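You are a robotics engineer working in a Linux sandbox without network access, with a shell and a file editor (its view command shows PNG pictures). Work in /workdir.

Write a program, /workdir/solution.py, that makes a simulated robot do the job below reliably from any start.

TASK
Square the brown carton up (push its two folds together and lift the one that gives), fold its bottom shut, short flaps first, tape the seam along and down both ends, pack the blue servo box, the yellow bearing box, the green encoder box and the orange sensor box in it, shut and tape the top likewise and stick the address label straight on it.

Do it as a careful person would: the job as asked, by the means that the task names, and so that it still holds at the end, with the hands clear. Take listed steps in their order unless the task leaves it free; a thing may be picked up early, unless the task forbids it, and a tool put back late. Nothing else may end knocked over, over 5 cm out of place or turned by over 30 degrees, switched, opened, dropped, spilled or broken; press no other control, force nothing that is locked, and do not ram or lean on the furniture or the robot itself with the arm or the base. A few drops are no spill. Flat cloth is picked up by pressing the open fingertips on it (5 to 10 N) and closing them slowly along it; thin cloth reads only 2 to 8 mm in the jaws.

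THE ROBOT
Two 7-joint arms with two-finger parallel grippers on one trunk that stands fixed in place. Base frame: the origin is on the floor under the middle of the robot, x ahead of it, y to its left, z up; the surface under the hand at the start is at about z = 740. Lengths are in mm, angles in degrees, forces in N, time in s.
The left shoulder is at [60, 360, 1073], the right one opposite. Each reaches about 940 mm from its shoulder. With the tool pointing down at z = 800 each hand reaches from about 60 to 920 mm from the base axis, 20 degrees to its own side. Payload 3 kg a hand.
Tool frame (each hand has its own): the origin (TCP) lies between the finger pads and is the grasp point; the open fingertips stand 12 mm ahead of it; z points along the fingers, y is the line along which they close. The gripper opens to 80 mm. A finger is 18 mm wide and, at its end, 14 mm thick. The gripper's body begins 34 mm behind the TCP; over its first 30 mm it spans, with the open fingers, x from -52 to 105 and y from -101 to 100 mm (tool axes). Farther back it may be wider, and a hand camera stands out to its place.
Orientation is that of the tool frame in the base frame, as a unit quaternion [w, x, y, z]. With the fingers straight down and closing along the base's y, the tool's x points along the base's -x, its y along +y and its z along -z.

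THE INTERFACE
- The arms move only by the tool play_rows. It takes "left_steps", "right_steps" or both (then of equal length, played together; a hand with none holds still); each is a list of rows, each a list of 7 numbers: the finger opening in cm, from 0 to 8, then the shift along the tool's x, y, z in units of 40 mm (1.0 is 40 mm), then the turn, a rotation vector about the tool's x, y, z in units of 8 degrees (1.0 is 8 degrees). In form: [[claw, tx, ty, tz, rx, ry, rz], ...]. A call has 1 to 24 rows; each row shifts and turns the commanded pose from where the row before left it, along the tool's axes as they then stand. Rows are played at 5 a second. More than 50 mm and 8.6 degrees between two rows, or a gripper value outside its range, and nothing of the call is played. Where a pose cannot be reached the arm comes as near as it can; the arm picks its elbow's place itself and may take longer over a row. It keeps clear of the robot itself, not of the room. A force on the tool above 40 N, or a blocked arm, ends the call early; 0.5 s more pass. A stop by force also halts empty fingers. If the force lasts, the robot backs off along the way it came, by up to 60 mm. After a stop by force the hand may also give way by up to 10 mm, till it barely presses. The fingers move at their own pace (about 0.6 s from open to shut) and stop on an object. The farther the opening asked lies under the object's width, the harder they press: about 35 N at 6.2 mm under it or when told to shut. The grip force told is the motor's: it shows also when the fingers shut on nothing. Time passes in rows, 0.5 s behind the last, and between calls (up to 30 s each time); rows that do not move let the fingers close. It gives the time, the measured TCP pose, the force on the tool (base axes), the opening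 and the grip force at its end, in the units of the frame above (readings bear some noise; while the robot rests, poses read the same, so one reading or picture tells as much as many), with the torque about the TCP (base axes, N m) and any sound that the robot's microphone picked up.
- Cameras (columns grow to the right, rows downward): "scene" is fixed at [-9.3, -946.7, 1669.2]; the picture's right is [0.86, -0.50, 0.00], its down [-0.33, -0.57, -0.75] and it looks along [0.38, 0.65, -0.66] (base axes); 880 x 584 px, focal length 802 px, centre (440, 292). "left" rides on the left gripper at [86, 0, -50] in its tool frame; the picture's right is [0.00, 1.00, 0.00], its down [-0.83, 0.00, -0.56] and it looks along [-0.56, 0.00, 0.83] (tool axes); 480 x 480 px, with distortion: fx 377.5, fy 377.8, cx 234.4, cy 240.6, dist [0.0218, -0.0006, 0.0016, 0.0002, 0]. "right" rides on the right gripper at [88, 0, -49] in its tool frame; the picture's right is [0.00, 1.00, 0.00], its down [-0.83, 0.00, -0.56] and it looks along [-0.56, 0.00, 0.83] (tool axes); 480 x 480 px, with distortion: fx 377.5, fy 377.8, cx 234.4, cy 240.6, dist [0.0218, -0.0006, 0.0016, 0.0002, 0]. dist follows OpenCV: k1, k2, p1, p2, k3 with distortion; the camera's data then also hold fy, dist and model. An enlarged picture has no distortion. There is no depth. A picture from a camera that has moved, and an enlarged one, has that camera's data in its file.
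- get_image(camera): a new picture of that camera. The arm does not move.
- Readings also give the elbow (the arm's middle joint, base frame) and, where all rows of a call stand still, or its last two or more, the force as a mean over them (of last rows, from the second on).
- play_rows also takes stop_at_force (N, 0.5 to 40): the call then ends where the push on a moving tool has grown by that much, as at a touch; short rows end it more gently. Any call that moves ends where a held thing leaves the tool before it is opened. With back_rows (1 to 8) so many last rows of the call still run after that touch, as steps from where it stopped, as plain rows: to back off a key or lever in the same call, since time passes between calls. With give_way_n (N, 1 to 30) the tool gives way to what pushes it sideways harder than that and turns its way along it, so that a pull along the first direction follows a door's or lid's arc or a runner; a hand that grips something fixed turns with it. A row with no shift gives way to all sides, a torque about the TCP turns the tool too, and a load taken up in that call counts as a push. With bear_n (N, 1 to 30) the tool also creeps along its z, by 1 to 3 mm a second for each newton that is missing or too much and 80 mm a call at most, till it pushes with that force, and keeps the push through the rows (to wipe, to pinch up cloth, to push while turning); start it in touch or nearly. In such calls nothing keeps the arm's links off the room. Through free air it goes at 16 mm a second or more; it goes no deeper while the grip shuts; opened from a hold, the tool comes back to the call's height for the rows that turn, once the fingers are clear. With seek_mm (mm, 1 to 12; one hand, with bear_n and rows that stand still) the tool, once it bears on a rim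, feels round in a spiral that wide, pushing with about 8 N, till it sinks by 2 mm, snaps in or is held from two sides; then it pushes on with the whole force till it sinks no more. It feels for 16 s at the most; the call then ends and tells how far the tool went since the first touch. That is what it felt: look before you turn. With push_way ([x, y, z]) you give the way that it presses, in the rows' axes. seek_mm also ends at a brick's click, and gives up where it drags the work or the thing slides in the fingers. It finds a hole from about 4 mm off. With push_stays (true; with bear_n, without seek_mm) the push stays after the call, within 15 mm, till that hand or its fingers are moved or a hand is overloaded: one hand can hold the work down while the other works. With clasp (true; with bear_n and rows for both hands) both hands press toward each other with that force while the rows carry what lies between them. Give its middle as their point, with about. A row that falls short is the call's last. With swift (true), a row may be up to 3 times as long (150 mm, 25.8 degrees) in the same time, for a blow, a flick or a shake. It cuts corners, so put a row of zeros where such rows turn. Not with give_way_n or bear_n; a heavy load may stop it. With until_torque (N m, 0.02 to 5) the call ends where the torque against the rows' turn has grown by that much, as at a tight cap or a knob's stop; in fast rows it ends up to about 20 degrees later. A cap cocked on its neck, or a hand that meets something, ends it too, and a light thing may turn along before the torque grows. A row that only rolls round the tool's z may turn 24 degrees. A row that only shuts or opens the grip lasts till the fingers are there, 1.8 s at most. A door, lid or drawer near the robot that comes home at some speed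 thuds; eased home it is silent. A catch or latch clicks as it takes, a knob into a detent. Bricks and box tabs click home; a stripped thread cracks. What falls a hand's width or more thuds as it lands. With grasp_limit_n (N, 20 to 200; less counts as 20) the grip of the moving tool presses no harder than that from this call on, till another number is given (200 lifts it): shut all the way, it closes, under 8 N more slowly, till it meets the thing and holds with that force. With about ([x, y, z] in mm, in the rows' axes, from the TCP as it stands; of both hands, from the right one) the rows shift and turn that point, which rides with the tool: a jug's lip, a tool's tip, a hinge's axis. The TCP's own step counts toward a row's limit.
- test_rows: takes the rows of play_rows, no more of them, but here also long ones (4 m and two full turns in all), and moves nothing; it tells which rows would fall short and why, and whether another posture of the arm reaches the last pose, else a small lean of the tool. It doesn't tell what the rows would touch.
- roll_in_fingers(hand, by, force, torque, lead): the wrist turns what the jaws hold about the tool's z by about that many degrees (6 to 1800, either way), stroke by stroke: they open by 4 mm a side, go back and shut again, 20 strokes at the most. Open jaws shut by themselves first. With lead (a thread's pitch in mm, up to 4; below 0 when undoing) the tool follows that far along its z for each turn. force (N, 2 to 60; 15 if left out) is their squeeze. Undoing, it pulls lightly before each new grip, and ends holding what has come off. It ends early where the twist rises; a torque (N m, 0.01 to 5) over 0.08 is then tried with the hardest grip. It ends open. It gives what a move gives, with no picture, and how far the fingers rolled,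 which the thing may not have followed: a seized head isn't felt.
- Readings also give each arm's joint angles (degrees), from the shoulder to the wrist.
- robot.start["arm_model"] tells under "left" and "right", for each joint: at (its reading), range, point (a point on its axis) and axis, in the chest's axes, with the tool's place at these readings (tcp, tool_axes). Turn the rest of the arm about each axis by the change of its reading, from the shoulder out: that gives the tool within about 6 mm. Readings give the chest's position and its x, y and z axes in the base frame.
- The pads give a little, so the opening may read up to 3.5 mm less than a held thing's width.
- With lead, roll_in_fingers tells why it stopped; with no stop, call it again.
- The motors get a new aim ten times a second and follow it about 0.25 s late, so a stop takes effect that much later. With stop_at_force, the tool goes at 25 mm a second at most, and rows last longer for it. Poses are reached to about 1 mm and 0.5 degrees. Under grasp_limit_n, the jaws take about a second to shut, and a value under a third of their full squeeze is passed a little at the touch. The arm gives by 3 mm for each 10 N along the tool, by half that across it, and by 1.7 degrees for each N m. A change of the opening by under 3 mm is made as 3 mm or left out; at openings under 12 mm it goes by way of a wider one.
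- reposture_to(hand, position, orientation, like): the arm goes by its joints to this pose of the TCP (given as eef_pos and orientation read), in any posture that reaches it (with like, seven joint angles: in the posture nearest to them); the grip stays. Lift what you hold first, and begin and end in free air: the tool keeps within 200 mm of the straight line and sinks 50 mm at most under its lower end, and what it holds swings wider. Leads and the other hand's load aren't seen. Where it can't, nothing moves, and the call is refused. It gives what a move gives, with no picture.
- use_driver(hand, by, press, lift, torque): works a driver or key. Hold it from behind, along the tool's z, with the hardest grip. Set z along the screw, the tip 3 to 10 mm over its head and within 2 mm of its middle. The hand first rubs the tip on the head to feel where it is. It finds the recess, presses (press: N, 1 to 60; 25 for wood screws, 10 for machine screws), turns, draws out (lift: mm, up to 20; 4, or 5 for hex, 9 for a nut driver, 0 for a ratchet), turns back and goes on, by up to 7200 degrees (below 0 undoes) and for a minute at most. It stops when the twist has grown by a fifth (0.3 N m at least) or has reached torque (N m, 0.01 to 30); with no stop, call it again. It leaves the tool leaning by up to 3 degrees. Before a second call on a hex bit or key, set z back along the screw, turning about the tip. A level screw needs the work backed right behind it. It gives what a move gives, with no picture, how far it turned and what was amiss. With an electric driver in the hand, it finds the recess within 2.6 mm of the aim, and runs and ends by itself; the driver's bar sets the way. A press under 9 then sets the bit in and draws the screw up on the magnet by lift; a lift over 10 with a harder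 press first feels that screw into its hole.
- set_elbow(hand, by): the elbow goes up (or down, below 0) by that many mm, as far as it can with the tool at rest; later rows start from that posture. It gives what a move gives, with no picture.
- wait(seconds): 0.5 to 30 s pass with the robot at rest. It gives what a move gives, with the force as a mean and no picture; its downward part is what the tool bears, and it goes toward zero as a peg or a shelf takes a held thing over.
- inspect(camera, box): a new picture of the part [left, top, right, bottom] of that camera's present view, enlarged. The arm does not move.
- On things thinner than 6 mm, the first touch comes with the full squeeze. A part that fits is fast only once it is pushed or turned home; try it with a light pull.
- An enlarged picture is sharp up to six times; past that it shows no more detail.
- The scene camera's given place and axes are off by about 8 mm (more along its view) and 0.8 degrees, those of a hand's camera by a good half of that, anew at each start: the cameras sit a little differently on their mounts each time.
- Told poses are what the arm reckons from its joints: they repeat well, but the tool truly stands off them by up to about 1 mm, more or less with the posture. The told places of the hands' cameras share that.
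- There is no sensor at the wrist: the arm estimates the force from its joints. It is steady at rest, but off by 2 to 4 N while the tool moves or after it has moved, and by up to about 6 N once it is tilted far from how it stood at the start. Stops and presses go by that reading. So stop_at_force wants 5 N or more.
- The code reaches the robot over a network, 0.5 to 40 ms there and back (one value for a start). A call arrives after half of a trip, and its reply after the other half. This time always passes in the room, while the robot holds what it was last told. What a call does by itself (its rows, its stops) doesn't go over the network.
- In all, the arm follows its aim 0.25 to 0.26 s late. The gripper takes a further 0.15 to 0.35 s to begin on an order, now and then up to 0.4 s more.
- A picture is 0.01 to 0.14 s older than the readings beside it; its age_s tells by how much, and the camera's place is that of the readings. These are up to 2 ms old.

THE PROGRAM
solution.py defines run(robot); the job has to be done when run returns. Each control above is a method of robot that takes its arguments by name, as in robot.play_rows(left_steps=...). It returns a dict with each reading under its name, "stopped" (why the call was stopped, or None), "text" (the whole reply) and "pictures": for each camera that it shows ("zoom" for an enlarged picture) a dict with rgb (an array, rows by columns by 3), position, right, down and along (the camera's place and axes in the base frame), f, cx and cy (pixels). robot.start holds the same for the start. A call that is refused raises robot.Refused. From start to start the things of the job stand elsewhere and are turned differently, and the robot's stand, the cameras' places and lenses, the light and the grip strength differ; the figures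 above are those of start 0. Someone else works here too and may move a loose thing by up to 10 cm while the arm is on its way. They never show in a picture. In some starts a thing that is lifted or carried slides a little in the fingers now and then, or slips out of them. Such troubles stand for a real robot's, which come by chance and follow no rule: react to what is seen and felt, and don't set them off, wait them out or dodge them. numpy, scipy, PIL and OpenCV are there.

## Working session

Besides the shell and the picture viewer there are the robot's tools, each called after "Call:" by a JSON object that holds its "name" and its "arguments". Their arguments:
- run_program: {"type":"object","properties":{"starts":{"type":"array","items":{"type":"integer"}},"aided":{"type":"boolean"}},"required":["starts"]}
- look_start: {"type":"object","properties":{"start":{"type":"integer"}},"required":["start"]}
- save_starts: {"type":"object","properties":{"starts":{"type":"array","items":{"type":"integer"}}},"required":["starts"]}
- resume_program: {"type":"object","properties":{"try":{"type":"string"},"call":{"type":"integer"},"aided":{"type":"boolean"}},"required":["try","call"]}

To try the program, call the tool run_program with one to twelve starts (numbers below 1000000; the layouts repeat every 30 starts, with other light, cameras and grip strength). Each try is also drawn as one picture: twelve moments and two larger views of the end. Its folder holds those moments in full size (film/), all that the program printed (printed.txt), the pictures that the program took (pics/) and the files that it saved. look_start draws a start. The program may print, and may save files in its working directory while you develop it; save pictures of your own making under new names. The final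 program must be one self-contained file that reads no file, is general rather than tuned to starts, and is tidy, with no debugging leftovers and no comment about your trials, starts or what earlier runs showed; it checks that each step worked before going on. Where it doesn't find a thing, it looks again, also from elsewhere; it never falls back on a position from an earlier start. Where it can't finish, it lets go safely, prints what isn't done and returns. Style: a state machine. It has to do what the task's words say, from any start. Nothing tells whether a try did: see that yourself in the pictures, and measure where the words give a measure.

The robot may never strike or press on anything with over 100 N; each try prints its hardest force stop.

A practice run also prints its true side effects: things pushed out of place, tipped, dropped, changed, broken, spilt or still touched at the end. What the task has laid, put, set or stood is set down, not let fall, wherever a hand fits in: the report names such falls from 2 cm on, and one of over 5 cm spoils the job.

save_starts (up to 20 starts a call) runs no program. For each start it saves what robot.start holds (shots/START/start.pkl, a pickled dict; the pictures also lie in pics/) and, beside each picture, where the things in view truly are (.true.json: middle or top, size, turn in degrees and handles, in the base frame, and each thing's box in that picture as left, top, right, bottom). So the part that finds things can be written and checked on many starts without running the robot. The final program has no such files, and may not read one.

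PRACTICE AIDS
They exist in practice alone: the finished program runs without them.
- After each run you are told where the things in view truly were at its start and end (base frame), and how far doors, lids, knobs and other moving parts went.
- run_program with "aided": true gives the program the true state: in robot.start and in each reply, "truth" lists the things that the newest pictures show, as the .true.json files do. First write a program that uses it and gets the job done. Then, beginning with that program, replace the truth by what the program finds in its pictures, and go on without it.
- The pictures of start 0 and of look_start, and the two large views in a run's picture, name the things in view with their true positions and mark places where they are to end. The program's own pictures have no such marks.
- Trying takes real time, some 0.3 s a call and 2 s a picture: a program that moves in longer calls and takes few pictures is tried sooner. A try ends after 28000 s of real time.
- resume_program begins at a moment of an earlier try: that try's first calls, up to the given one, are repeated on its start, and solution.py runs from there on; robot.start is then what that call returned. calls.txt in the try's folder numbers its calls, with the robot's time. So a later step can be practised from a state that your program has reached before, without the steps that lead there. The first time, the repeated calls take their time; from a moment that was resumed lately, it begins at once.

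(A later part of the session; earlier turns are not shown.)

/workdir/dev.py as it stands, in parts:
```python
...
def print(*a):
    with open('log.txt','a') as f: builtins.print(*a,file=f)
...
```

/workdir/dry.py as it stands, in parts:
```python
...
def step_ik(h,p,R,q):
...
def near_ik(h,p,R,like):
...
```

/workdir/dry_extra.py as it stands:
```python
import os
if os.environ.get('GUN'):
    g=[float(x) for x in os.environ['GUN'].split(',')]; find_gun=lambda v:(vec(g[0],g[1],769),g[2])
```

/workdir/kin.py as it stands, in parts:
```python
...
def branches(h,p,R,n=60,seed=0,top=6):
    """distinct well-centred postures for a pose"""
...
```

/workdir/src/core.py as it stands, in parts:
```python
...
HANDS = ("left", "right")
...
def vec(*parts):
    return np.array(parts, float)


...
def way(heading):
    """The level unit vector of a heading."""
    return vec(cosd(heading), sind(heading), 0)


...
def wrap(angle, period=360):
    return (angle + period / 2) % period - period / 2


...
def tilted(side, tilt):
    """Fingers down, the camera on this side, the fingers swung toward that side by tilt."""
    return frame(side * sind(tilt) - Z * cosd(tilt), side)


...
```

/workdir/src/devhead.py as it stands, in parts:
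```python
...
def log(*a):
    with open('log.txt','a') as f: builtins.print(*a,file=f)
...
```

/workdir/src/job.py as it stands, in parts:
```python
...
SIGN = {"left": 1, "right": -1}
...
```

```bash
cd /workdir && for r in 057_start4 057_start5 057_start6 057_start7 057_start8 057_start9; do echo $r; grep -E "^   roller|heard|take_gun.* Gr" runs/$r/log.txt | grep -v "^==" | cut -c1-64 | awk '/Gr/{print $0} /roller (10|11|12|13)[0-9]\./{print} /snap/{print}' ; done; grep "take_gun.* Gr" runs/057*/log.txt | sed 's/.*op/op/' | cut -c1-20; sed -n 374,392p runs/057_start6/log.txt | cut -c1-170
```

```text
057_start4
204.0 take_gun:708 Gr [ 407 -566  769] e [ 0.3 -0.2 -0.5] F [ 1.
   roller 107.5 11.1 F s -0.8 z -2.1 T 0.28 op 22.0 FL [ 3.   1.
   roller 126.1 -5.1 F s 2.5 z -3.9 T -0.47 op 22.0 FL [ 3.3  1.
   roller 123.4 -24.2 F s 6.4 z -4.5 T -1.02 op 22.0 FL [ 2.1  2
   roller 122.2 -68.3 F s 7.2 z -6.4 T -1.03 op 22.0 FL [ 1.7  3
   roller 133.9 -60.5 F s 0.3 z -7.4 T -0.16 op 22.0 FL [ 1.7  3
057_start5
212.6 take_gun:708 Gr [ 427 -566  769] e [-0.4 -0.7 -0.2] F [1.3
   roller 106.5 11.3 F s -1.4 z 3.2 T 0.54 op 21.8 FL [-3.2  0. 
   roller 126.5 -5.8 F s 2.7 z -2.5 T -0.43 op 21.8 FL [-2.4 -0.
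   roller 120.9 -23.1 F s 6.5 z -0.7 T -0.65 op 22.6 FL [-2.8  0
   roller 120.4 -67.3 F s 5.3 z -2.2 T -0.62 op 22.6 FL [-3.   0
   roller 132.5 -60.0 F s 0.6 z -4.1 T 0.06 op 22.6 FL [-3.6  0.
057_start6
202.4 take_gun:708 Gr [ 409 -592  769] e [-0.4 -0.  -0.4] F [ 3.
   roller 107.6 11.6 F s -2.9 z 3.0 T -0.03 op 22.1 FL [-2.7  1.
   roller 126.3 -5.6 F s 0.9 z 0.2 T -0.94 op 21.8 FL [-2.5  0.9
   roller 120.7 -22.7 F s 3.4 z -1.1 T -1.05 op 22.7 FL [-2.6  0
   roller 120.1 -66.9 F s 3.3 z -2.1 T -0.95 op 22.7 FL [-2.9  1
   roller 133.1 -60.5 F s -1.1 z -2.4 T -0.43 op 22.7 FL [-2.7  
  ?? heard snap
578.5 take_gun:708 Gr [ 412 -591  769] e [1.1 0.6 0. ] F [-0.5  
   roller 108.5 10.2 F s -1.4 z 4.0 T -0.01 op 22.1 FL [-1.1  5.
   roller 124.8 -5.6 F s 3.1 z -0.2 T -0.96 op 21.8 FL [-1.   4.
   roller 119.5 -22.0 F s 4.0 z -0.9 T -1.07 op 22.7 FL [-0.9  4
  ?? heard rip, snap, rip
   roller 119.1 -66.8 F s 2.4 z -1.4 T -0.96 op 22.7 FL [-1.5  5
   roller 132.2 -60.1 F s -0.9 z -2.6 T -0.51 op 22.7 FL [-1.2  
057_start7
201.9 take_gun:708 Gr [ 410 -568  769] e [-0.3  0.2 -0.3] F [1.8
   roller 107.0 11.2 F s 2.3 z 5.3 T 0.46 op 22.0 FL [ 0.7 -0.1 
   roller 126.6 -6.2 F s 5.8 z -1.8 T -0.53 op 22.0 FL [ 0.7 -0.
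   roller 121.3 -22.7 F s 7.4 z 0.1 T -0.87 op 22.4 FL [ 0.7 -0.
   roller 120.7 -66.4 F s 7.0 z -0.5 T -0.77 op 22.4 FL [ 0.6 -0
   roller 132.8 -60.7 F s 4.2 z -4.1 T -0.10 op 22.4 FL [ 0.2  0
057_start8
200.4 take_gun:708 Gr [ 412 -577  769] e [ 0.4  0.4 -0.3] F [-1.
   roller 108.3 10.7 F s 1.5 z 7.7 T 0.09 op 21.8 FL [ 0.2  0.2 
   roller 125.9 -5.5 F s 2.6 z 1.5 T -0.82 op 21.8 FL [ 0.9 -0.2
   roller 122.4 -23.8 F s 7.1 z 1.8 T -1.24 op 22.1 FL [ 1.8  0.
   roller 121.8 -67.7 F s 6.8 z 2.5 T -1.17 op 22.1 FL [ 2.   0.
   roller 133.6 -60.4 F s 1.5 z -0.1 T -0.27 op 22.1 FL [ 2.3  0
057_start9
200.9 take_gun:708 Gr [ 414 -555  769] e [-0.4 -0.3 -0.5] F [-0.
   roller 107.6 11.1 F s -0.6 z 0.0 T -0.13 op 22.0 FL [-0.2 -1.
   roller 126.3 -5.6 F s 4.2 z -3.6 T -0.88 op 22.0 FL [ 0.5 -2.
   roller 122.1 -23.3 F s 8.3 z -2.9 T -1.36 op 22.0 FL [ 2.7 -0
   roller 122.0 -67.5 F s 5.0 z -5.0 T -1.48 op 22.0 FL [ 2.8 -0
   roller 132.9 -60.2 F s 1.5 z -4.7 T -0.60 op 22.0 FL [ 2.  -0
op 22.0 gf 42.9 q [-
op 21.8 gf 28.7 q [-
op 22.1 gf 26.5 q [-
op 21.8 gf 25.8 q [-
op 22.0 gf 28.9 q [-
op 21.8 gf 38.9 q [-
op 22.0 gf 42.0 q [-
  ?? heard rip, rip, rip
622.5 roll:733 r [ 296 -275 1016] e [0.1 0.2 0.6] F [0.3 2.3 4. ] op 22.1 q [-14, -11, -6, 157, 46, 105, -14]
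   roller 108.5 10.2 F s -1.4 z 4.0 T -0.01 op 22.1 FL [-1.1  5.1 16.3] btf=89.6 fbf=90 ftf=89.8 ltf=89.7 lw=89.7 rbf=89.7 rtf=89.9 rw=89.7
625.2 roll:733 r [ 260 -296  985] e [-0.  -0.2 -0.4] F [-3.9  0.4 -0.2] op 21.8 q [-16, -8, -10, 161, 40, 103, -30]
   roller 124.8 -5.6 F s 3.1 z -0.2 T -0.96 op 21.8 FL [-1.   4.7 15.9] btf=89.6 fbf=90 ftf=89.8 ltf=89.7 lw=89.7 rbf=89.7 rtf=89.9 rw=89.7
  ?? heard rip
626.7 roll:733 r [ 264 -294  967] e [-0.8 -1.1 -0.2] F [-4.4 -0.4 -0.9] op 22.7 q [-16, -4, -10, 161, 41, 101, -32]
   roller 119.5 -22.0 F s 4.0 z -0.9 T -1.07 op 22.7 FL [-0.9  4.8 16.1] btf=89.6 fbf=90 ftf=89.8 ltf=89.7 lw=89.7 rbf=89.7 rtf=89.9 rw=89.7
  ?? heard rip, snap, rip
629.0 roll:733 r [ 264 -294  923] e [-0.6 -0.5 -1. ] F [-2.9  0.1 -1.4] op 22.7 q [-15, 5, -9, 159, 42, 95, -38]
   roller 119.1 -66.8 F s 2.4 z -1.4 T -0.96 op 22.7 FL [-1.5  5.2 16.5] btf=89.6 fbf=90 ftf=89.8 ltf=89.7 lw=89.7 rbf=89.7 rtf=89.9 rw=89.7
630.3 roll:733 r [ 260 -296  936] e [ 0.1 -0.2 -0.6] F [-0.2  2.  -2.6] op 22.7 q [-15, 2, -10, 160, 41, 97, -33]
   roller 132.2 -60.1 F s -0.9 z -2.6 T -0.51 op 22.7 FL [-1.2  5.3 16.4] btf=89.5 fbf=90 ftf=89.8 ltf=89.7 lw=89.7 rbf=89.7 rtf=89.9 rw=89.7
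631.2 run_gun:759 l [ 427 -124  877] e [ 0.6  0.  -0.1] F [-0.9  0.9 -0.1] op 40.0 q [40, 24, 6, 132, -37, -8, 24]
632.8 run_gun:760 l [395 -71 996] e [-0.4  0.3 -0.3] F [ 0.9  1.1 -0.6] op 40.0 q [11, 9, 43, 120, -8, 58, -1]
640.6 roll:733 r [ 324 -258 1106] e [ 0.2  0.  -0.2] F [-1.   1.4 -3.2] op 22.1 q [-12, -18, -4, 149, 50, 114, 26]
   roller 159.2 79.8 F s 0.1 z -3.2 T -0.34 op 22.1 FL [ 1.8  2.  -0.6] btf=89.5 fbf=90 ftf=89.8 ltf=89.7 lw=89.7 rbf=89.7 rtf=89.9 rw=89.7
644.9 put_gun:716 r [ 518 -550  939] e [ 1.1 -0.3  0.6] F [-1.7  2.2 -2.4] op 21.8 q [-11, 26, -2, 104, -24, 94, -25]
646.1 put_gun:717 r [ 518 -550  920] e [ 0.8  0.  -0.4] F [-1.6  1.9 -2.7] op 21.8 q [-11, 28, -2, 105, -24, 92, -24]
```

```bash
cd /workdir && python3 dryrun.py tape 2>&1 | head -80
```

```text
== calibrate t=0
== slide_flat t=34
== square t=52
== stand_bottom_up t=88
== fold_short_flaps t=121
== steer t=143
== fold_long_flaps t=157
== tape t=174
  look:710 r [ 433. -530. 1051.] q [-11, -15, -11, 136, -8, 72, -18] 
  take_gun:1006 Sr [ 403. -530.  989.] q [-61, -31, 36, 159, 34, 43, -58] 
  take_gun:1007 r [ 403. -530.  814.] q [-60, 10, 33, 163, 11, 0, -44] 
  take_gun:1008 r [ 403. -530.  769.] q [-48, 20, 20, 161, 9, -8, -44] gun=3
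  take_gun:1010 r [ 519. -520.  919.] q [-7, 30, -7, 101, -11, 97, -16] gun=3
  take_gun:1012 r [ 519. -520. 1119.] q [-6, 19, -8, 87, -14, 121, -21] 
  run_gun:1038 r [ 648. -213. 1214.] q [-1, 30, -7, 75, 71, 123, 55] 
  run_gun:1039 Sr [ 648. -213. 1214.] q [-32, 34, 38, 77, 53, 110, 61] 
  run_gun:1041 Sl [ 348. -176. 1086.] q [70, 10, -7, 103, -7, 68, 98] 
  run_gun:1042 l [ 380. -227. 1001.] q [69, 25, -7, 95, -6, 61, 98] 
  run_gun:1043 l [ 380. -227.  930.] q [69, 30, -6, 98, -6, 53, 99] 
  run_gun:1044 r [ 577. -103. 1124.] q [-28, 25, 40, 102, 57, 95, 48] 
  roll:1034 r [ 572. -107. 1054.] q [-26, 29, 38, 106, 55, 91, 42] arms=53
  roll:1034 r [ 558. -116. 1054.] q [-28, 27, 37, 109, 55, 92, 40] arms=52
  roll:1034 r [ 558. -116. 1099.] q [-28, 22, 38, 108, 58, 95, 43] arms=52
  roll:1034 r [ 506. -148. 1110.] q [-33, 10, 36, 120, 62, 100, 25] arms=38
  run_gun:1049 l [ 380. -227.  960.] q [69, 28, -6, 97, -6, 57, 98] arms=37
  run_gun:1051 l [ 425. -126.  954.] q [45, 13, 10, 135, 13, 1, -17] arms=45
  run_gun:1052 l [ 425. -126.  931.] q [44, 16, 11, 135, 13, -2, -17] 
  roll:1034 r [ 424. -199. 1102.] q [-37, -4, 31, 136, 62, 109, 8] arms=25
  run_gun:1054 Sr [ 424. -199. 1102.] q [-4, -4, -2, 136, 61, 107, 9] arms=25 carton=-53
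  roll:1034 r [ 297. -279. 1094.] q [-12, -21, -11, 154, 46, 114, -3] arms=25
  roll:1034 r [ 261. -301. 1064.] q [-14, -22, -15, 160, 40, 113, -18] arms=58
  roll:1034 r [ 265. -298. 1046.] q [-13, -18, -15, 160, 40, 110, -22] arms=56
  roll:1034 r [ 265. -298. 1002.] q [-12, -11, -15, 160, 40, 105, -28] butt=55 arms=50
  roll:1034 r [ 262. -301. 1015.] q [-13, -14, -15, 160, 39, 107, -22] butt=55 arms=51
  run_gun:1060 l [ 425. -126.  956.] q [45, 12, 9, 135, 13, 1, -17] 
  run_gun:1061 l [ 393.  -74. 1074.] q [51, 3, 1, 114, -1, 69, -5] 
  roll:1034 r [ 325. -261. 1184.] q [-12, -24, -6, 143, 52, 122, 36] 
  put_gun:1017 r [ 519. -520.  939.] q [-9, 28, -4, 100, -13, 99, -15] 
  put_gun:1018 r [ 519. -520.  920.] q [-9, 30, -4, 101, -12, 97, -15] 
  put_gun:1019 r [ 403. -530.  770.] q [-49, 20, 22, 160, 16, -8, -49] gun=4
  put_gun:1021 r [ 441. -527. 1040.] q [-11, -10, -9, 132, -10, 76, -20] gun=4
  see_ends:1067 Sl [ 555.  -60. 1125.] q [17, 16, 24, 93, 2, 70, -67] 
  see_ends:1067 Sr [ 361. -296. 1125.] q [22, -51, -12, 154, -2, 71, -58] 
  see_carton:723 Sl [ 411.   18. 1196.] q [35, -21, 6, 126, 12, 63, -41] 
  see_carton:723 Sr [ 505. -374. 1196.] q [14, -19, -19, 119, 9, 83, -109] 
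== stand_upright t=263
== spread_long_flaps t=325
== pack t=340
Traceback (most recent call last):
  File "/workdir/dryrun.py", line 69, in <module>
    job.run(); print('t=%d'%robot.t)
    ~~~~~~~^^
  File "<string>", line 677, in run
  File "<string>", line 1081, in pack
  File "<string>", line 1089, in pack_box
  File "/workdir/dryrun.py", line 64, in <lambda>
    find_box=lambda v,n:Box(vec(385,135,749+BOX_SIZES[n][2]/2)+way(BY)*SL[n][0]+way(BY+90)*SL[n][1],BY,BOX_SIZES[n])
                        ^^^
NameError: name 'Box' is not defined. Did you mean: 'boxd'?
```

```bash
cd /workdir && grep -n -B6 -A14 "== #4" runs/057_start6/log.txt | cut -c1-200 | head -50; cat runs/057_start6/printed.txt | cut -c1-600 | head -20; cat runs/057_start5/printed.txt | cut -c1-400 | head; tail -n 14 runs/057_start5/log.txt | cut -c1-220
```

```text
25-51.5 slide_flat:454 r [ 440 -210  762] e [-0.3 -0.7  2.4] F [-5.6 -4.  11.1] op 80.0 q [117, -66, -111, 144, -92, 58, 77]
26-52.6 slide_flat:455 r [ 440 -210  862] e [-0.5  0.  -0.7] F [-0.6 -1.3 -0.9] op 80.0 q [107, -62, -94, 148, -78, 64, 72]
27-== #3 slide_flat bottom t=53 heard: 
28-53.3 see_carton:422 Sl [ 392  -12 1127] e [-0.  -0.2 -0. ] F [-1.1  1.  -0.6] op 80.0 q [55, -16, -8, 130, 4, 56, -30]
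29-57.2 see_carton:422 Sr [ 488 -408 1127] e [-0.2  0.2 -0.1] F [0.7 1.3 0. ] op 80.0 q [82, -74, -60, 127, -49, 98, -65]
30-  CARTON v12 guess lying 440.0 -210.0 h-90.0 s2.0 [0, 0, 0, 0] | true lying 435.7 -213.0 h-93.2 s2.0 [0, 0, 0, 0] | seen None
31:== #4 square bottom t=57 heard: 
32-57.2 square:485 Sr [ 488 -408 1127] e [-0.2  0.2 -0.1] F [0.7 1.3 0. ] op 80.0 q [82, -74, -60, 127, -49, 98, -65]
33-58.0 recover:399 l [ 392  -12 1127] e [-0.  -0.1 -0. ] F [-1.   0.8  0.8] op 80.0 q [55, -16, -8, 130, 4, 56, -30]
34-58.7 recover:399 r [ 488 -408 1127] e [-0.1  0.  -0. ] F [0.7 1.2 0. ] op 80.0 q [82, -74, -60, 127, -49, 98, -65]
35-== #5 square bottom t=59 heard: 
36-59.4 see_carton:422 Sl [ 388  -15 1127] e [ 0.6 -0.   0.1] F [-0.9  1.3  0.7] op 80.0 q [55, -16, -7, 130, 4, 56, -30]
37-60.2 see_carton:422 Sr [ 483 -411 1127] e [-0.4 -0.3  0.5] F [0.6 1.6 0.1] op 80.0 q [79, -71, -60, 128, -47, 96, -68]
38-  CARTON v14 guess lying 435.7 -213.0 h-93.2 s2.0 [0, 0, 0, 0] | true lying 435.7 -213.0 h-93.2 s2.0 [0, 0, 0, 0] | seen None
39-64.8 square:485 Sr [ 424 -421 1005] e [-0.3 -0.  -0.2] F [-0.8  0.1  0.9] op 80.0 q [-54, -39, 49, 156, 26, 54, -115]
40-66.8 square:486 l [448   1 824] e [ 0.1 -0.1  0.1] F [-0.8  0.8  1.1] op 60.2 q [51, 22, -8, 131, 6, 28, -55]
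41-66.8 square:486 r [ 424 -421  825] e [ 0.   0.3 -0.2] F [-0.7 -0.1  0.9] op 60.2 q [-114, -13, 113, 161, 15, 14, -102]
42-67.9 square:487 l [448   1 766] e [-0.2 -0.4  0.1] F [-1.2  0.4 -0.1] op 60.2 q [51, 30, -7, 129, 10, 21, -57]
43-67.9 square:487 r [ 424 -421  767] e [-0.3 -0.  -0.1] F [ 0.8  0.7 -0.6] op 60.2 q [-146, -22, 150, 158, 32, 5, -113]
44-69.0 square:489 l [447 -11 754] e [0.1 0.3 0.5] F [-1.3  2.2 -1.1] op 60.2 q [51, 33, -6, 127, 10, 20, -56]
45-69.0 square:489 r [ 424 -413  755] e [ 0.2  0.6 -0.2] F [ 1.3 -0.3 -0.6] op 60.2 q [-146, -25, 153, 156, 42, 5, -120]
square: it found no way there; nothing moved
label: stopped in row 5 (right hand): the force on the tool passed its limit at 40 N (the readings are from after the stop); the commanded pose is now the measured one
pack: stopped in row 6 (left hand): the force on the tool passed its limit at 40 N (the readings are from after the stop); the commanded pose is now the measured one
377.8 spread_long_flaps:675 r [ 440 -282  987] e [ 0.  -0.3  0.3] F [0.3 1.2 0.7] op 70.0 q [83, -80, -74, 150, -63, 77, -36]
== #21 spread_long_flaps top t=378 heard: 
379.4 see_carton:422 Sl [ 393   -9 1133] e [0.3 0.3 0.6] F [-1.  -1.  -1.7] op 69.6 q [52, -18, -6, 132, 6, 53, -33]
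380.8 see_carton:422 Sr [ 488 -402 1133] e [-0.5  0.1 -0.1] F [0.4 1.3 0.6] op 70.0 q [82, -73, -61, 126, -45, 96, -66]
  CARTON v37 guess upright 440.5 -205.5 h-0.3 s90.0 [0, 0, -52, -52] | true upright 440.0 -205.5 h-0.3 s90.0 [1, 0, -53, -53] | seen None
== #22 pack top t=381 heard: 
384.2 park:413 r [ 430 -520 1120] e [-0.5  0.3  0.2] F [1.6 1.6 0.5] op 70.0 q [49, -56, -54, 136, -42, 86, 14]
386.6 park:414 Sr [ 430 -520 1120] e [ 0.   0.2 -0.6] F [0.7 1.4 1.5] op 70.0 q [-11, -28, -11, 139, -6, 69, -18]
388.6 pack_box:787 Sl [ 420  140 1018] e [ 0.1  0.1 -0.1] F [ 0.3 -0.2 -0.7] op 69.6 q [28, -10, 0, 136, 8, 68, 24]
  BOX green [329.0, 181.0, 766.0] -88.0 0
390.2 pack_box:794 l [329 181 839] e [-0.4  0.4  0.3] F [-0.7  0.  -1.7] op 79.6 q [27, 8, 0, 149, 19, 57, 13]
  ?? stopped in row 6 (left hand) the force on the tool passed its limit at 40 N (the readings are from after the stop); the commanded pose is now the measured one
  stopped: stopped in row 6 (left hand): the force on the tool passed its limit at 40 N (the readings are from after the stop); the commanded pose is now the measured one
392.2 pack_box:795 l [330 182 782] e [0. 0. 0.] F [ 0.4  0.3 -0.3] op 79.6 q [26, 17, 1, 148, 23, 48, 8]
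```

```bash
cd /workdir && cat > k5.py <<'EOF'
import sys; sys.argv=['x','']
src=open('dryrun.py').read().split("if __name__")[0]; exec(src)
for hand in HANDS:
  for side in (-180,-135,-90,-45,-20,0,20,45,90,135,180):
    if abs(side-90*SIGN[hand])>110: continue
    row=''
    for p in ((270,170),(340,170),(340,70),(430,170),(430,70),(340,260),(480,200),(400,0)):
        r=tilted(way(side),35); like=[20*SIGN[hand] if hand=='left' else 35,0,0,140,0,50,wrap(-(side-180)+15 ) ]
        yaw=wrap(side+180+67*SIGN[hand])-67*SIGN[hand]; like[6]=15-yaw if hand=='left' else 35-yaw
        q=near_ik(hand,vec(*p,850),r,like)
        if q is None: row+=' | none'; continue
        m=999
        for z in (830,810,790,770):
            q=step_ik(hand,vec(*p,z),r,q); m=min(m,np.minimum(q-LO,HI-q).min())
        e=np.linalg.norm(fk(hand,q)[0]-vec(*p,770))
        if p==(340,170): q0=q
        row+=' | %3d%s'%(m,'!' if e>1 else ' ')
    print(hand,side,row,q0)
EOF
python3 k5.py
```

```text
left -20  |   0  |   1  |   0  |  11  |   1  | none |  20  |   0  [-38. -68. 124. 161. 153.  36. 114.]
left 0  |   0  |   0  |   0  |   0  |   0  |   1  |   1  | none [-51. -56. 127. 152. 152.  14. 119.]
left 20  |   0! |   0  |   0  |   0  |  31  |   0  |   0  |  37  [-66. -49. 134. 142. 159.  -5. 119.]
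left 45  | none | none | none |  25  |  37  |   0! |  29  |  44  [-66. -49. 134. 142. 159.  -5. 119.]
left 90  |  16  |  24  |  39  |  36  |  51  |  14  |  41  |  58  [ 30.  20.  12. 147. -42.  48. -10.]
left 135  |  21  |  31  |  44  |  46  |  58  |  22  |  52  |  58  [ 25.  23.  10. 141. -12.  52.   1.]
left 180  |  17  |  28  |  38  |  44  |  53  |  22  |  52  |  56  [ 22.  21.   5. 144.  18.  48.  11.]
right -180  |  56  |  51  |  57  |  42  |  54  |  38  |  28  |  56  [42. 47. 14. 96. 20. 61. 41.]
right -135  |  50  |  44  |  57  |  32  |  49  |  17! | none |  59  [55. 54.  6. 79.  3. 81. 13.]
right -90  |  50  |  46  |  59  |  37  |  53  |  17! | none |  57  [ 67.  53.  -1.  82. -13.  78. -17.]
right -45  |  57  |  54  |  50  |  49  |  58  |  40  |  40  |  43  [ 75.  44.  -6. 101. -33.  57. -41.]
right -20  |  56  |  59  |  42  |  54  |  50  |  47  |  46  |  37  [ 76.  40.  -8. 111. -49.  41. -49.]
right 0  |  50  |  54  |  38  |  50  |  46  |  50  |  46  |  34  [ 75.  38. -10. 116. -66.  29. -52.]
right 20  |  47  |  27  |  37  |  27  |  13  |  39  |  31  |   0  [ 111.   51.  -41.  127.   13.   -5. -127.]
```

```bash
cd /workdir && sed -i "s/yaw=wrap(side+180+67.*$/az=heading_of(vec(*p,0)-r[:,2]*200-vec(60,360*SIGN[hand],0)); like=[-SIGN[hand]*az,10,0,135,0,55,wrap(SIGN[hand]*(side+180-az)+45)-45]/" k5.py && python3 k5.py; grep -h "see_carton.* Sr" runs/057_start[47]/log.txt | sed 's/e \[.*q/q/' | cut -c1-120
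```

```text
left -20  | none |   0  |   0! |  17  |   0! | none | none |   2  [  55.   15.  -17.  157. -164.   26.    4.]
left 0  | none |  11  |  20  |   0! |  10  |   2  |   0! |  35  [  49.   15.  -11.  157. -136.   27.   -6.]
left 20  |   2  |  10  |  21  |  22  |  31  |   3  |  27  |  36  [  46.   15.   -6.  157. -109.   30.  -12.]
left 45  |   6  |  13  |  26  |  24  |  36  |   5  |  29  |  42  [ 47.  16.  -5. 155. -79.  34. -16.]
left 90  |  16  |  24  |  38  |  36  |  49  |  14  |  40  |  57  [ 48.  20.  -5. 147. -35.  44. -15.]
left 135  |  21  |  31  |  44  |  45  |  58  |  22  |  52  |  60  [ 37.  22.  -1. 141.  -6.  51.  -4.]
left 180  |  17  |  28  |  38  |  44  |  53  |  22  |  52  |  56  [ 25.  21.   3. 144.  19.  49.  11.]
right -180  |  57  |  52  |  57  |  42  |  54  |  39  |  28  |  56  [45. 47. 11. 96. 22. 61. 39.]
right -135  |  50  |  44  |  57  |  32  |  49  |  15! | none |  60  [57. 54.  3. 79.  6. 81. 12.]
right -90  |  50  |  46  |  59  |  37  |  53  |  20! | none |  57  [ 70.  53.  -5.  82. -10.  78. -19.]
right -45  |  56  |  54  |  49  |  48  |  57  |  40  |  40  |  42  [ 81.  45. -13. 101. -27.  54. -44.]
right -20  |  56  |  57  |  41  |  52  |  49  |  46  |  45  |  36  [ 86.  41. -18. 112. -40.  37. -54.]
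right 0  |  49  |  53  |  38  |  46  |  46  |  49  |  46  |  35  [ 90.  40. -25. 118. -53.  21. -59.]
right 20  |  46  |  27  |  38  |  26  |  13  |  40  |  32  |   2  [ 110.   50.  -42.  127.   -1.   -6. -115.]
45.4 see_carton:422 Sr [ 488 -408 1127] q [85, -79, -60, 126, -52, 102, -63]
59.0 see_carton:422 Sr [ 488 -408 1127] q [80, -71, -61, 127, -47, 96, -67]
102.0 see_carton:422 Sr [ 483 -454 1148] q [80, -78, -59, 121, -47, 103, -70]
136.8 see_carton:422 Sr [ 487 -409 1196] q [54, -37, -52, 120, -13, 86, -93]
159.5 see_carton:422 Sr [ 488 -409 1196] q [54, -37, -51, 120, -12, 86, -93]
175.3 see_carton:422 Sr [ 505 -374 1196] q [65, -39, -56, 119, -16, 85, -86]
193.0 see_carton:422 Sr [ 505 -374 1196] q [57, -33, -52, 119, -10, 84, -92]
288.6 see_carton:422 Sr [ 505 -375 1196] q [59, -34, -53, 119, -11, 84, -90]
322.1 see_carton:422 Sr [ 477 -401 1179] q [86, -76, -55, 121, -44, 104, -62]
354.6 see_carton:422 Sr [ 487 -401 1133] q [85, -79, -60, 125, -50, 101, -62]
370.4 see_carton:422 Sr [ 488 -401 1133] q [82, -73, -61, 126, -46, 96, -66]
44.9 see_carton:422 Sr [ 488 -408 1127] q [85, -79, -60, 126, -52, 102, -63]
58.2 see_carton:422 Sr [ 488 -408 1127] q [82, -74, -60, 127, -49, 98, -65]
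100.8 see_carton:422 Sr [ 483 -458 1148] q [80, -78, -59, 121, -47, 104, -70]
135.6 see_carton:422 Sr [ 487 -409 1196] q [54, -37, -51, 121, -13, 86, -93]
158.2 see_carton:422 Sr [ 488 -409 1196] q [53, -36, -51, 121, -12, 86, -94]
173.8 see_carton:422 Sr [ 505 -374 1196] q [65, -39, -56, 119, -16, 85, -86]
191.2 see_carton:422 Sr [ 505 -374 1196] q [57, -33, -52, 119, -10, 84, -92]
286.9 see_carton:422 Sr [ 506 -376 1196] q [59, -34, -53, 119, -11, 84, -91]
320.1 see_carton:422 Sr [ 477 -401 1179] q [86, -76, -56, 121, -44, 104, -62]
354.6 see_carton:422 Sr [ 487 -401 1133] q [85, -79, -60, 125, -49, 101, -62]
370.3 see_carton:422 Sr [ 488 -401 1133] q [82, -73, -61, 126, -45, 96, -66]
```

```bash
cd /workdir && cat > k6.py <<'EOF'
import sys; sys.argv=['x','']
src=open('dryrun.py').read().split("if __name__")[0]; exec(src)
for hand,p,side in (('right',(440,-166),90),('right',(440,-244),-90),('left',(440,-244),-90),('left',(440,-166),90)):
    print(hand,p,side); 
    for z in (775,980): kin.branches(hand,vec(*p,z),tilted(way(side),35),n=40,top=3)
EOF
python3 k6.py
```

```text
right (440, -166) 90
r q [48, 23, -25, 144, 94, 41, 27] margin 29 elbow [ 215 -242 1335] wrist [ 400 -221  989]
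r q [-3, 23, 25, 144, 85, 23, 27] margin 29 elbow [ 253 -336 1335] wrist [ 400 -221  989]
r q [-46, 44, 57, 153, 15, -2, 76] margin 20 elbow [ 284 -493 1270] wrist [ 354 -268  956]
r q [-29, -21, 46, 152, 66, 55, 61] margin 22 elbow [  35 -279 1388] wrist [ 363 -249 1174]
r q [24, -15, -5, 153, 52, 42, 69] margin 20 elbow [  60 -368 1399] wrist [ 358 -259 1168]
r q [69, -25, -51, 156, 28, 31, 86] margin 17 elbow [  90 -462 1382] wrist [ 352 -279 1153]
right (440, -244) -90
r q [-39, 50, 64, 137, -79, 80, -6] margin 36 elbow [ 311 -470 1250] wrist [ 431 -197  995]
r q [9, 23, 16, 140, -54, 49, -18] margin 33 elbow [ 251 -307 1332] wrist [ 413 -194  993]
r q [45, 23, -18, 142, -39, 40, -28] margin 31 elbow [ 216 -239 1333] wrist [ 399 -189  989]
r q [71, -11, -41, 142, -38, 72, -37] margin 32 elbow [ 112 -374 1395] wrist [ 387 -183 1190]
r q [23, -8, 6, 143, -32, 68, -43] margin 31 elbow [  90 -338 1397] wrist [ 380 -178 1187]
r q [-21, -13, 49, 144, -24, 64, -49] margin 30 elbow [  66 -295 1393] wrist [ 373 -172 1182]
left (440, -244) -90
l q [55, 48, 6, 97, 72, 15, 80] margin 39 elbow [ 221  117 1221] wrist [ 353 -138  953]
l q [19, 61, 36, 101, -40, 3, -198] margin 10 elbow [ 336  215 1170] wrist [413 -57 897]
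l q [29, 54, 31, 104, 15, 1, 119] margin 0 elbow [ 298  177 1201] wrist [363 -91 920]
l q [74, 26, -19, 106, 57, 30, 103] margin 16 elbow [ 143  166 1322] wrist [ 354 -109 1138]
l q [4, 42, 57, 109, -29, 20, -201] margin 7 elbow [ 299  276 1279] wrist [ 408  -58 1102]
l q [37, 26, 22, 109, 30, 20, 119] margin 0 elbow [ 207  211 1323] wrist [ 363  -90 1125]
left (440, -166) 90
l q [76, 64, -26, 66, 5, 83, -35] margin 34 elbow [ 173   62 1144] wrist [ 390 -225  986]
l q [39, 67, 34, 64, -46, 93, -13] margin 31 elbow [ 277  124 1133] wrist [ 420 -214  994]
l q [-83, -97, 94, 62, 66, 103, -57] margin 1 elbow [ 101   39 1026] wrist [ 366 -245  972]
l q [62, 45, -3, 64, -15, 102, -30] margin 53 elbow [ 198  114 1238] wrist [ 396 -222 1193]
l q [40, 50, 35, 62, -39, 109, -19] margin 48 elbow [ 250  141 1223] wrist [ 411 -217 1197]
```

```bash
cd /workdir && cat > lim.py <<'EOF'
import re,sys,glob,numpy as np,kin,collections
worst=collections.defaultdict(lambda:(999,))
for d in sorted(glob.glob('runs/'+sys.argv[1]+'*')):
    for l in open(d+'/log.txt'):
        m=re.match(r'[\d.]+ (\w+):(\d+) [SG]?([lr]) .* q \[(.*)\]',l)
        if not m: continue
        q=np.array(eval(m[4])); g=np.minimum(q-kin.LO,kin.HI-q); k=(m[1],m[3])
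        if g.min()<worst[k][0]: worst[k]=(int(g.min()),d[5:],m[2],q.tolist())
for k,v in worst.items():
    if v[0]<float(sys.argv[2]): print(k,v)
EOF
python3 lim.py 057 20; grep -E "square:[0-9]+ S?r " runs/057_start4/log.txt | sed 's/e \[.*q/q/'; python3 dryrun.py square 2>&1 | grep square
```

```text
('look', 'l') (15, '057_start4', '409', [16, -26, 20, 159, 14, 40, 14])
('look', 'r') (9, '057_start4', '409', [24, 16, 21, 100, 15, 65, 110])
('slide_flat', 'r') (16, '057_start6', '451', [98, -60, -103, 158, -90, 57, 83])
('square', 'r') (11, '057_start6', '489', [-146, -25, 153, 156, 42, 5, -120])
('clasp_and_turn', 'l') (7, '057_start5', '542', [21, 3, 6, 137, 111, 73, 112])
('clasp_and_turn', 'r') (0, '057_start4', '542', [78, -20, -108, 133, 54, 97, 119])
('push_both_short_flaps', 'r') (14, '057_start9', '613', [26, -12, -26, 160, -9, 31, 9])
('fold_long_flaps', 'l') (18, '057_start6', '650', [53, -8, 0, 156, 14, 10, -20])
('take_gun', 'r') (14, '057_start4', '706', [-63, 12, 26, 160, -16, 1, -16])
('roll', 'r') (13, '057_start6', '733', [-16, -8, -10, 161, 40, 103, -30])
('put_gun', 'r') (17, '057_start4', '718', [-47, 21, 16, 157, 12, -6, -39])
('see_ends', 'r') (10, '057_start6', '766', [40, -53, -31, 164, -20, 61, -44])
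('spread_long_flaps', 'r') (17, '057_start5', '673', [74, -82, -97, 152, -81, 69, -47])
('pack_box', 'r') (0, '057_start4', '794', [120, 50, -62, 118, 90, 25, 119])
('label', 'r') (14, '057_start6', '840', [78, -22, -74, 160, -55, 13, -68])
63.8 square:485 Sr [ 430 -417 1005] q [-58, -41, 53, 154, 29, 55, -118]
65.9 square:486 r [ 430 -417  825] q [-111, -16, 113, 160, 26, 16, -110]
67.1 square:487 r [ 430 -417  767] q [-139, -24, 146, 155, 45, 8, -124]
68.2 square:489 r [ 431 -409  755] q [-138, -28, 148, 153, 53, 8, -129]
69.4 square:490 r [ 431 -400  755] q [-135, -29, 146, 153, 56, 9, -130]
71.7 square:493 r [ 431 -394  804] q [-114, -22, 122, 158, 41, 16, -117]
77.0 square:493 r [ 432 -352  913] q [-66, -35, 89, 153, -14, 46, -60]
82.7 square:504 r [ 435 -265  865] q [-74, -36, 108, 144, -7, 51, -54]
94.5 square:506 r [ 432 -374  916] q [-66, -35, 86, 155, -16, 44, -61]
95.5 square:507 r [ 431 -389  976] q [-55, -38, 71, 155, -15, 50, -69]
== square t=52
  square:786 Sr [ 440. -419. 1005.] q [-47, -31, 42, 154, 16, 50, -110] 
  square:787 l [440.   4. 824.] q [34, 21, 8, 133, -7, 26, -42] 
  square:787 r [ 440. -419.  825.] q [-70, 12, 56, 155, -50, 23, -58] 
  square:788 l [440.   4. 766.] q [36, 30, 6, 131, -9, 20, -40] board=11 feed=-4
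  square:788 r [ 440. -419.  767.] q [-58, 26, 40, 149, -74, 24, -40] 
  square:790 l [440.  -8. 754.] q [37, 32, 6, 129, -10, 19, -39] board=0 feed=0
  square:790 r [ 440. -411.  755.] q [-55, 28, 38, 148, -77, 25, -36] gun=6
  square:791 l [440. -22. 754.] q [38, 33, 6, 127, -9, 21, -38] board=0 feed=14
  square:791 r [ 440. -401.  755.] q [-54, 28, 38, 148, -77, 25, -35] gun=6
  square:794 l [440. -17. 754.] q [37, 33, 6, 127, -10, 20, -38] board=0
  square:794 r [ 440. -395.  804.] q [-60, 17, 47, 154, -59, 24, -48] gun=12
  square:794 l [ 440. -106.  757.] q [32, 40, 17, 120, -4, 11, -42] arms=52 board=-8
  square:794 r [ 440. -353.  913.] q [-67, -14, 86, 151, -39, 54, -43] arms=52 DRIFT
  square:799 l [ 450.  130. 1050.] q [1, -20, 25, 142, 27, 52, -81] board=-13
  square:805 r [ 440. -266.  865.] q [-84, -26, 116, 144, -22, 52, -43]  DRIFT
  square:807 r [ 440. -375.  916.] q [-66, -18, 82, 153, -39, 50, -46]  DRIFT
  square:808 r [ 440. -390.  976.] q [-48, -26, 62, 153, -31, 53, -59]  DRIFT
```

```bash
cd /workdir && for r in 4 6; do grep -E "clasp_and_turn:(53[6-9]|542) " runs/057_start$r/log.txt | sed 's/e \[.*q/q/' | grep -v ":539\|:538"; done; python3 dryrun.py stand_bottom_up,stand_upright 2>&1 | grep -E "clasp" | head -60
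```

```text
110.7 clasp_and_turn:536 l [ 419 -125  862] q [9, 40, 30, 126, 117, 66, -8]
110.7 clasp_and_turn:536 r [ 411 -396  862] q [66, -78, -118, 141, 0, 65, 44]
112.3 clasp_and_turn:537 l [ 418 -139  862] q [10, 40, 30, 125, 117, 64, -8]
112.3 clasp_and_turn:537 r [ 411 -382  862] q [66, -78, -118, 142, 0, 63, 45]
127.0 clasp_and_turn:542 l [ 479  -32 1071] q [-14, 4, 41, 137, 110, 71, 111]
127.0 clasp_and_turn:542 r [ 479 -394 1071] q [78, -20, -108, 133, 54, 97, 119]
299.7 clasp_and_turn:536 l [421 -77 883] q [51, 22, -8, 143, 155, 73, 74]
299.7 clasp_and_turn:536 r [ 531 -257  882] q [-19, 45, 11, 104, 49, 106, 94]
301.2 clasp_and_turn:537 l [429 -89 883] q [51, 23, -7, 141, 155, 72, 75]
301.2 clasp_and_turn:537 r [ 524 -245  882] q [-19, 44, 11, 105, 49, 106, 93]
314.4 clasp_and_turn:542 l [ 418  -53 1056] q [54, -6, -16, 144, 118, 54, 10]
314.4 clasp_and_turn:542 r [ 419 -356 1054] q [-40, -1, 7, 145, 62, 109, 7]
332.4 clasp_and_turn:536 l [458 -99 877] q [4, 39, 30, 122, 100, 63, 89]
332.4 clasp_and_turn:536 r [ 458 -311  877] q [-24, 30, 3, 131, 59, 95, 88]
333.9 clasp_and_turn:537 l [ 458 -113  877] q [4, 40, 31, 121, 101, 62, 89]
333.9 clasp_and_turn:537 r [ 458 -297  877] q [-24, 29, 4, 132, 60, 94, 88]
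347.0 clasp_and_turn:542 l [ 417  -53 1001] q [6, 3, 30, 144, 119, 60, 8]
347.0 clasp_and_turn:542 r [ 417 -357 1001] q [-35, -1, 3, 148, 61, 96, 9]
111.1 clasp_and_turn:536 l [ 421 -128  862] q [9, 40, 29, 125, 114, 66, -6]
111.1 clasp_and_turn:536 r [ 405 -399  862] q [64, -77, -119, 142, 0, 64, 44]
112.6 clasp_and_turn:537 l [ 420 -142  862] q [10, 41, 30, 124, 115, 64, -6]
112.6 clasp_and_turn:537 r [ 406 -385  862] q [64, -77, -119, 143, 0, 62, 44]
127.3 clasp_and_turn:542 l [ 479  -32 1071] q [-13, 4, 40, 137, 110, 71, 111]
127.3 clasp_and_turn:542 r [ 479 -394 1071] q [78, -20, -108, 133, 54, 97, 118]
297.8 clasp_and_turn:536 l [420 -78 883] q [53, 22, -9, 143, 155, 73, 75]
297.8 clasp_and_turn:536 r [ 530 -257  882] q [-18, 45, 10, 104, 49, 107, 93]
299.3 clasp_and_turn:537 l [427 -90 883] q [53, 23, -9, 141, 156, 72, 75]
299.3 clasp_and_turn:537 r [ 523 -246  882] q [-18, 44, 10, 105, 49, 106, 93]
312.2 clasp_and_turn:542 l [ 418  -53 1056] q [56, -6, -18, 144, 117, 54, 10]
312.2 clasp_and_turn:542 r [ 419 -356 1054] q [-41, -1, 8, 144, 62, 109, 6]
330.0 clasp_and_turn:536 l [459 -99 877] q [4, 39, 30, 122, 100, 63, 89]
330.0 clasp_and_turn:536 r [ 459 -311  877] q [-25, 30, 4, 131, 59, 95, 88]
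331.6 clasp_and_turn:537 l [ 459 -113  877] q [4, 40, 31, 120, 100, 62, 89]
331.6 clasp_and_turn:537 r [ 459 -297  877] q [-24, 29, 5, 132, 60, 94, 88]
344.5 clasp_and_turn:542 l [ 417  -53 1001] q [6, 3, 30, 144, 119, 59, 9]
344.5 clasp_and_turn:542 r [ 417 -357 1001] q [-34, 0, 3, 148, 61, 96, 8]
  clasp_and_turn:836 Sl [ 420.  -88. 1052.] q [13, 3, 24, 140, 121, 67, 15] 
  clasp_and_turn:836 Sr [ 420. -431. 1052.] q [-20, 7, -22, 135, 56, 116, 15] 
  clasp_and_turn:837 l [ 420. -124.  862.] q [18, 36, 21, 128, 122, 70, -7] 
  clasp_and_turn:837 r [ 420. -395.  862.] q [-19, 33, -16, 132, 60, 106, -6] gun=12
  clasp_and_turn:838 l [ 420. -138.  862.] q [19, 37, 22, 126, 123, 69, -7] 
  clasp_and_turn:838 r [ 420. -381.  862.] q [-18, 33, -15, 133, 61, 104, -6] gun=12
  clasp_and_turn:840 l [479. -92. 920.] q [5, 31, 28, 126, 113, 66, 92] feed=14
  clasp_and_turn:840 r [ 479. -334.  920.] q [-10, 26, -15, 133, 70, 105, 94] 
  clasp_and_turn:841 l [479. -92. 891.] q [6, 36, 27, 124, 112, 66, 89] board=10 feed=2
  clasp_and_turn:841 r [ 479. -334.  891.] q [-10, 30, -14, 131, 70, 104, 91] gun=2
  clasp_and_turn:842 l [479. -80. 891.] q [5, 35, 27, 125, 111, 67, 89] board=5 feed=-8
  clasp_and_turn:842 r [ 479. -346.  891.] q [-11, 31, -15, 130, 69, 105, 91] gun=-4
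  clasp_and_turn:843 l [ 479.  -32. 1071.] q [-3, 4, 30, 137, 110, 72, 111] lim=7
  clasp_and_turn:843 r [ 479. -394. 1071.] q [-14, 8, -20, 131, 65, 113, 110] lim=8
  clasp_and_turn:836 Sl [ 401.  -46. 1073.] q [20, -14, 25, 151, 148, 50, 92] 
  clasp_and_turn:836 Sr [ 549. -287. 1072.] q [-22, 27, 10, 103, 55, 121, 107] 
  clasp_and_turn:837 l [421. -76. 883.] q [19, 24, 22, 142, 150, 67, 65] board=6
  clasp_and_turn:837 r [ 530. -256.  882.] q [-17, 45, 9, 104, 49, 107, 93] leaf=-8
  clasp_and_turn:838 l [428. -88. 883.] q [19, 25, 23, 139, 150, 66, 65] board=6
  clasp_and_turn:838 r [ 523. -244.  882.] q [-17, 44, 9, 106, 50, 106, 92] leaf=-8
  clasp_and_turn:840 l [ 418. -113.  888.] q [26, 25, 16, 133, 129, 60, -12] board=13
  clasp_and_turn:840 r [ 419. -296.  886.] q [-31, 24, 8, 143, 66, 92, -12] leaf=-5
  clasp_and_turn:841 l [ 418. -113.  876.] q [26, 27, 16, 132, 129, 60, -13] 
  clasp_and_turn:841 r [ 419. -296.  874.] q [-31, 26, 8, 143, 66, 91, -13] 
  clasp_and_turn:842 l [ 418. -102.  876.] q [25, 26, 16, 134, 128, 61, -13] 
  clasp_and_turn:842 r [ 419. -306.  874.] q [-32, 27, 7, 142, 65, 92, -13] 
  clasp_and_turn:843 l [ 418.  -53. 1056.] q [22, -6, 16, 144, 119, 56, 12] 
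  clasp_and_turn:843 r [ 419. -356. 1054.] q [-36, -1, 3, 144, 62, 109, 7] 
  clasp_and_turn:836 Sl [ 459.  -63. 1067.] q [10, 7, 20, 132, 102, 72, 110] lim=8
  clasp_and_turn:836 Sr [ 459. -347. 1067.] q [-12, 5, -15, 133, 60, 112, 105] 
  clasp_and_turn:837 l [459. -99. 877.] q [14, 36, 19, 122, 104, 69, 90] board=12 feed=11
  clasp_and_turn:837 r [ 459. -311.  877.] q [-10, 30, -11, 130, 63, 101, 85] 
  clasp_and_turn:838 l [ 459. -113.  877.] q [15, 37, 20, 120, 105, 68, 90] 
  clasp_and_turn:838 r [ 459. -297.  877.] q [-9, 30, -10, 131, 65, 100, 85] 
  clasp_and_turn:840 l [ 417. -113.  834.] q [24, 34, 17, 129, 127, 62, -12] 
  clasp_and_turn:840 r [ 417. -297.  834.] q [-14, 27, -7, 145, 73, 86, -12] gun=12
  clasp_and_turn:841 l [ 417. -113.  821.] q [24, 36, 17, 128, 127, 63, -13] board=7
  clasp_and_turn:841 r [ 417. -297.  821.] q [-14, 29, -6, 143, 73, 86, -14] gun=0
  clasp_and_turn:842 l [ 417. -102.  821.] q [23, 36, 16, 129, 126, 63, -13] board=7
  clasp_and_turn:842 r [ 417. -308.  821.] q [-15, 29, -7, 143, 72, 86, -13] gun=0
  clasp_and_turn:843 l [ 417.  -53. 1001.] q [18, 3, 19, 144, 120, 60, 8] 
  clasp_and_turn:843 r [ 417. -357. 1001.] q [-18, -1, -13, 148, 61, 96, 8] 
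```

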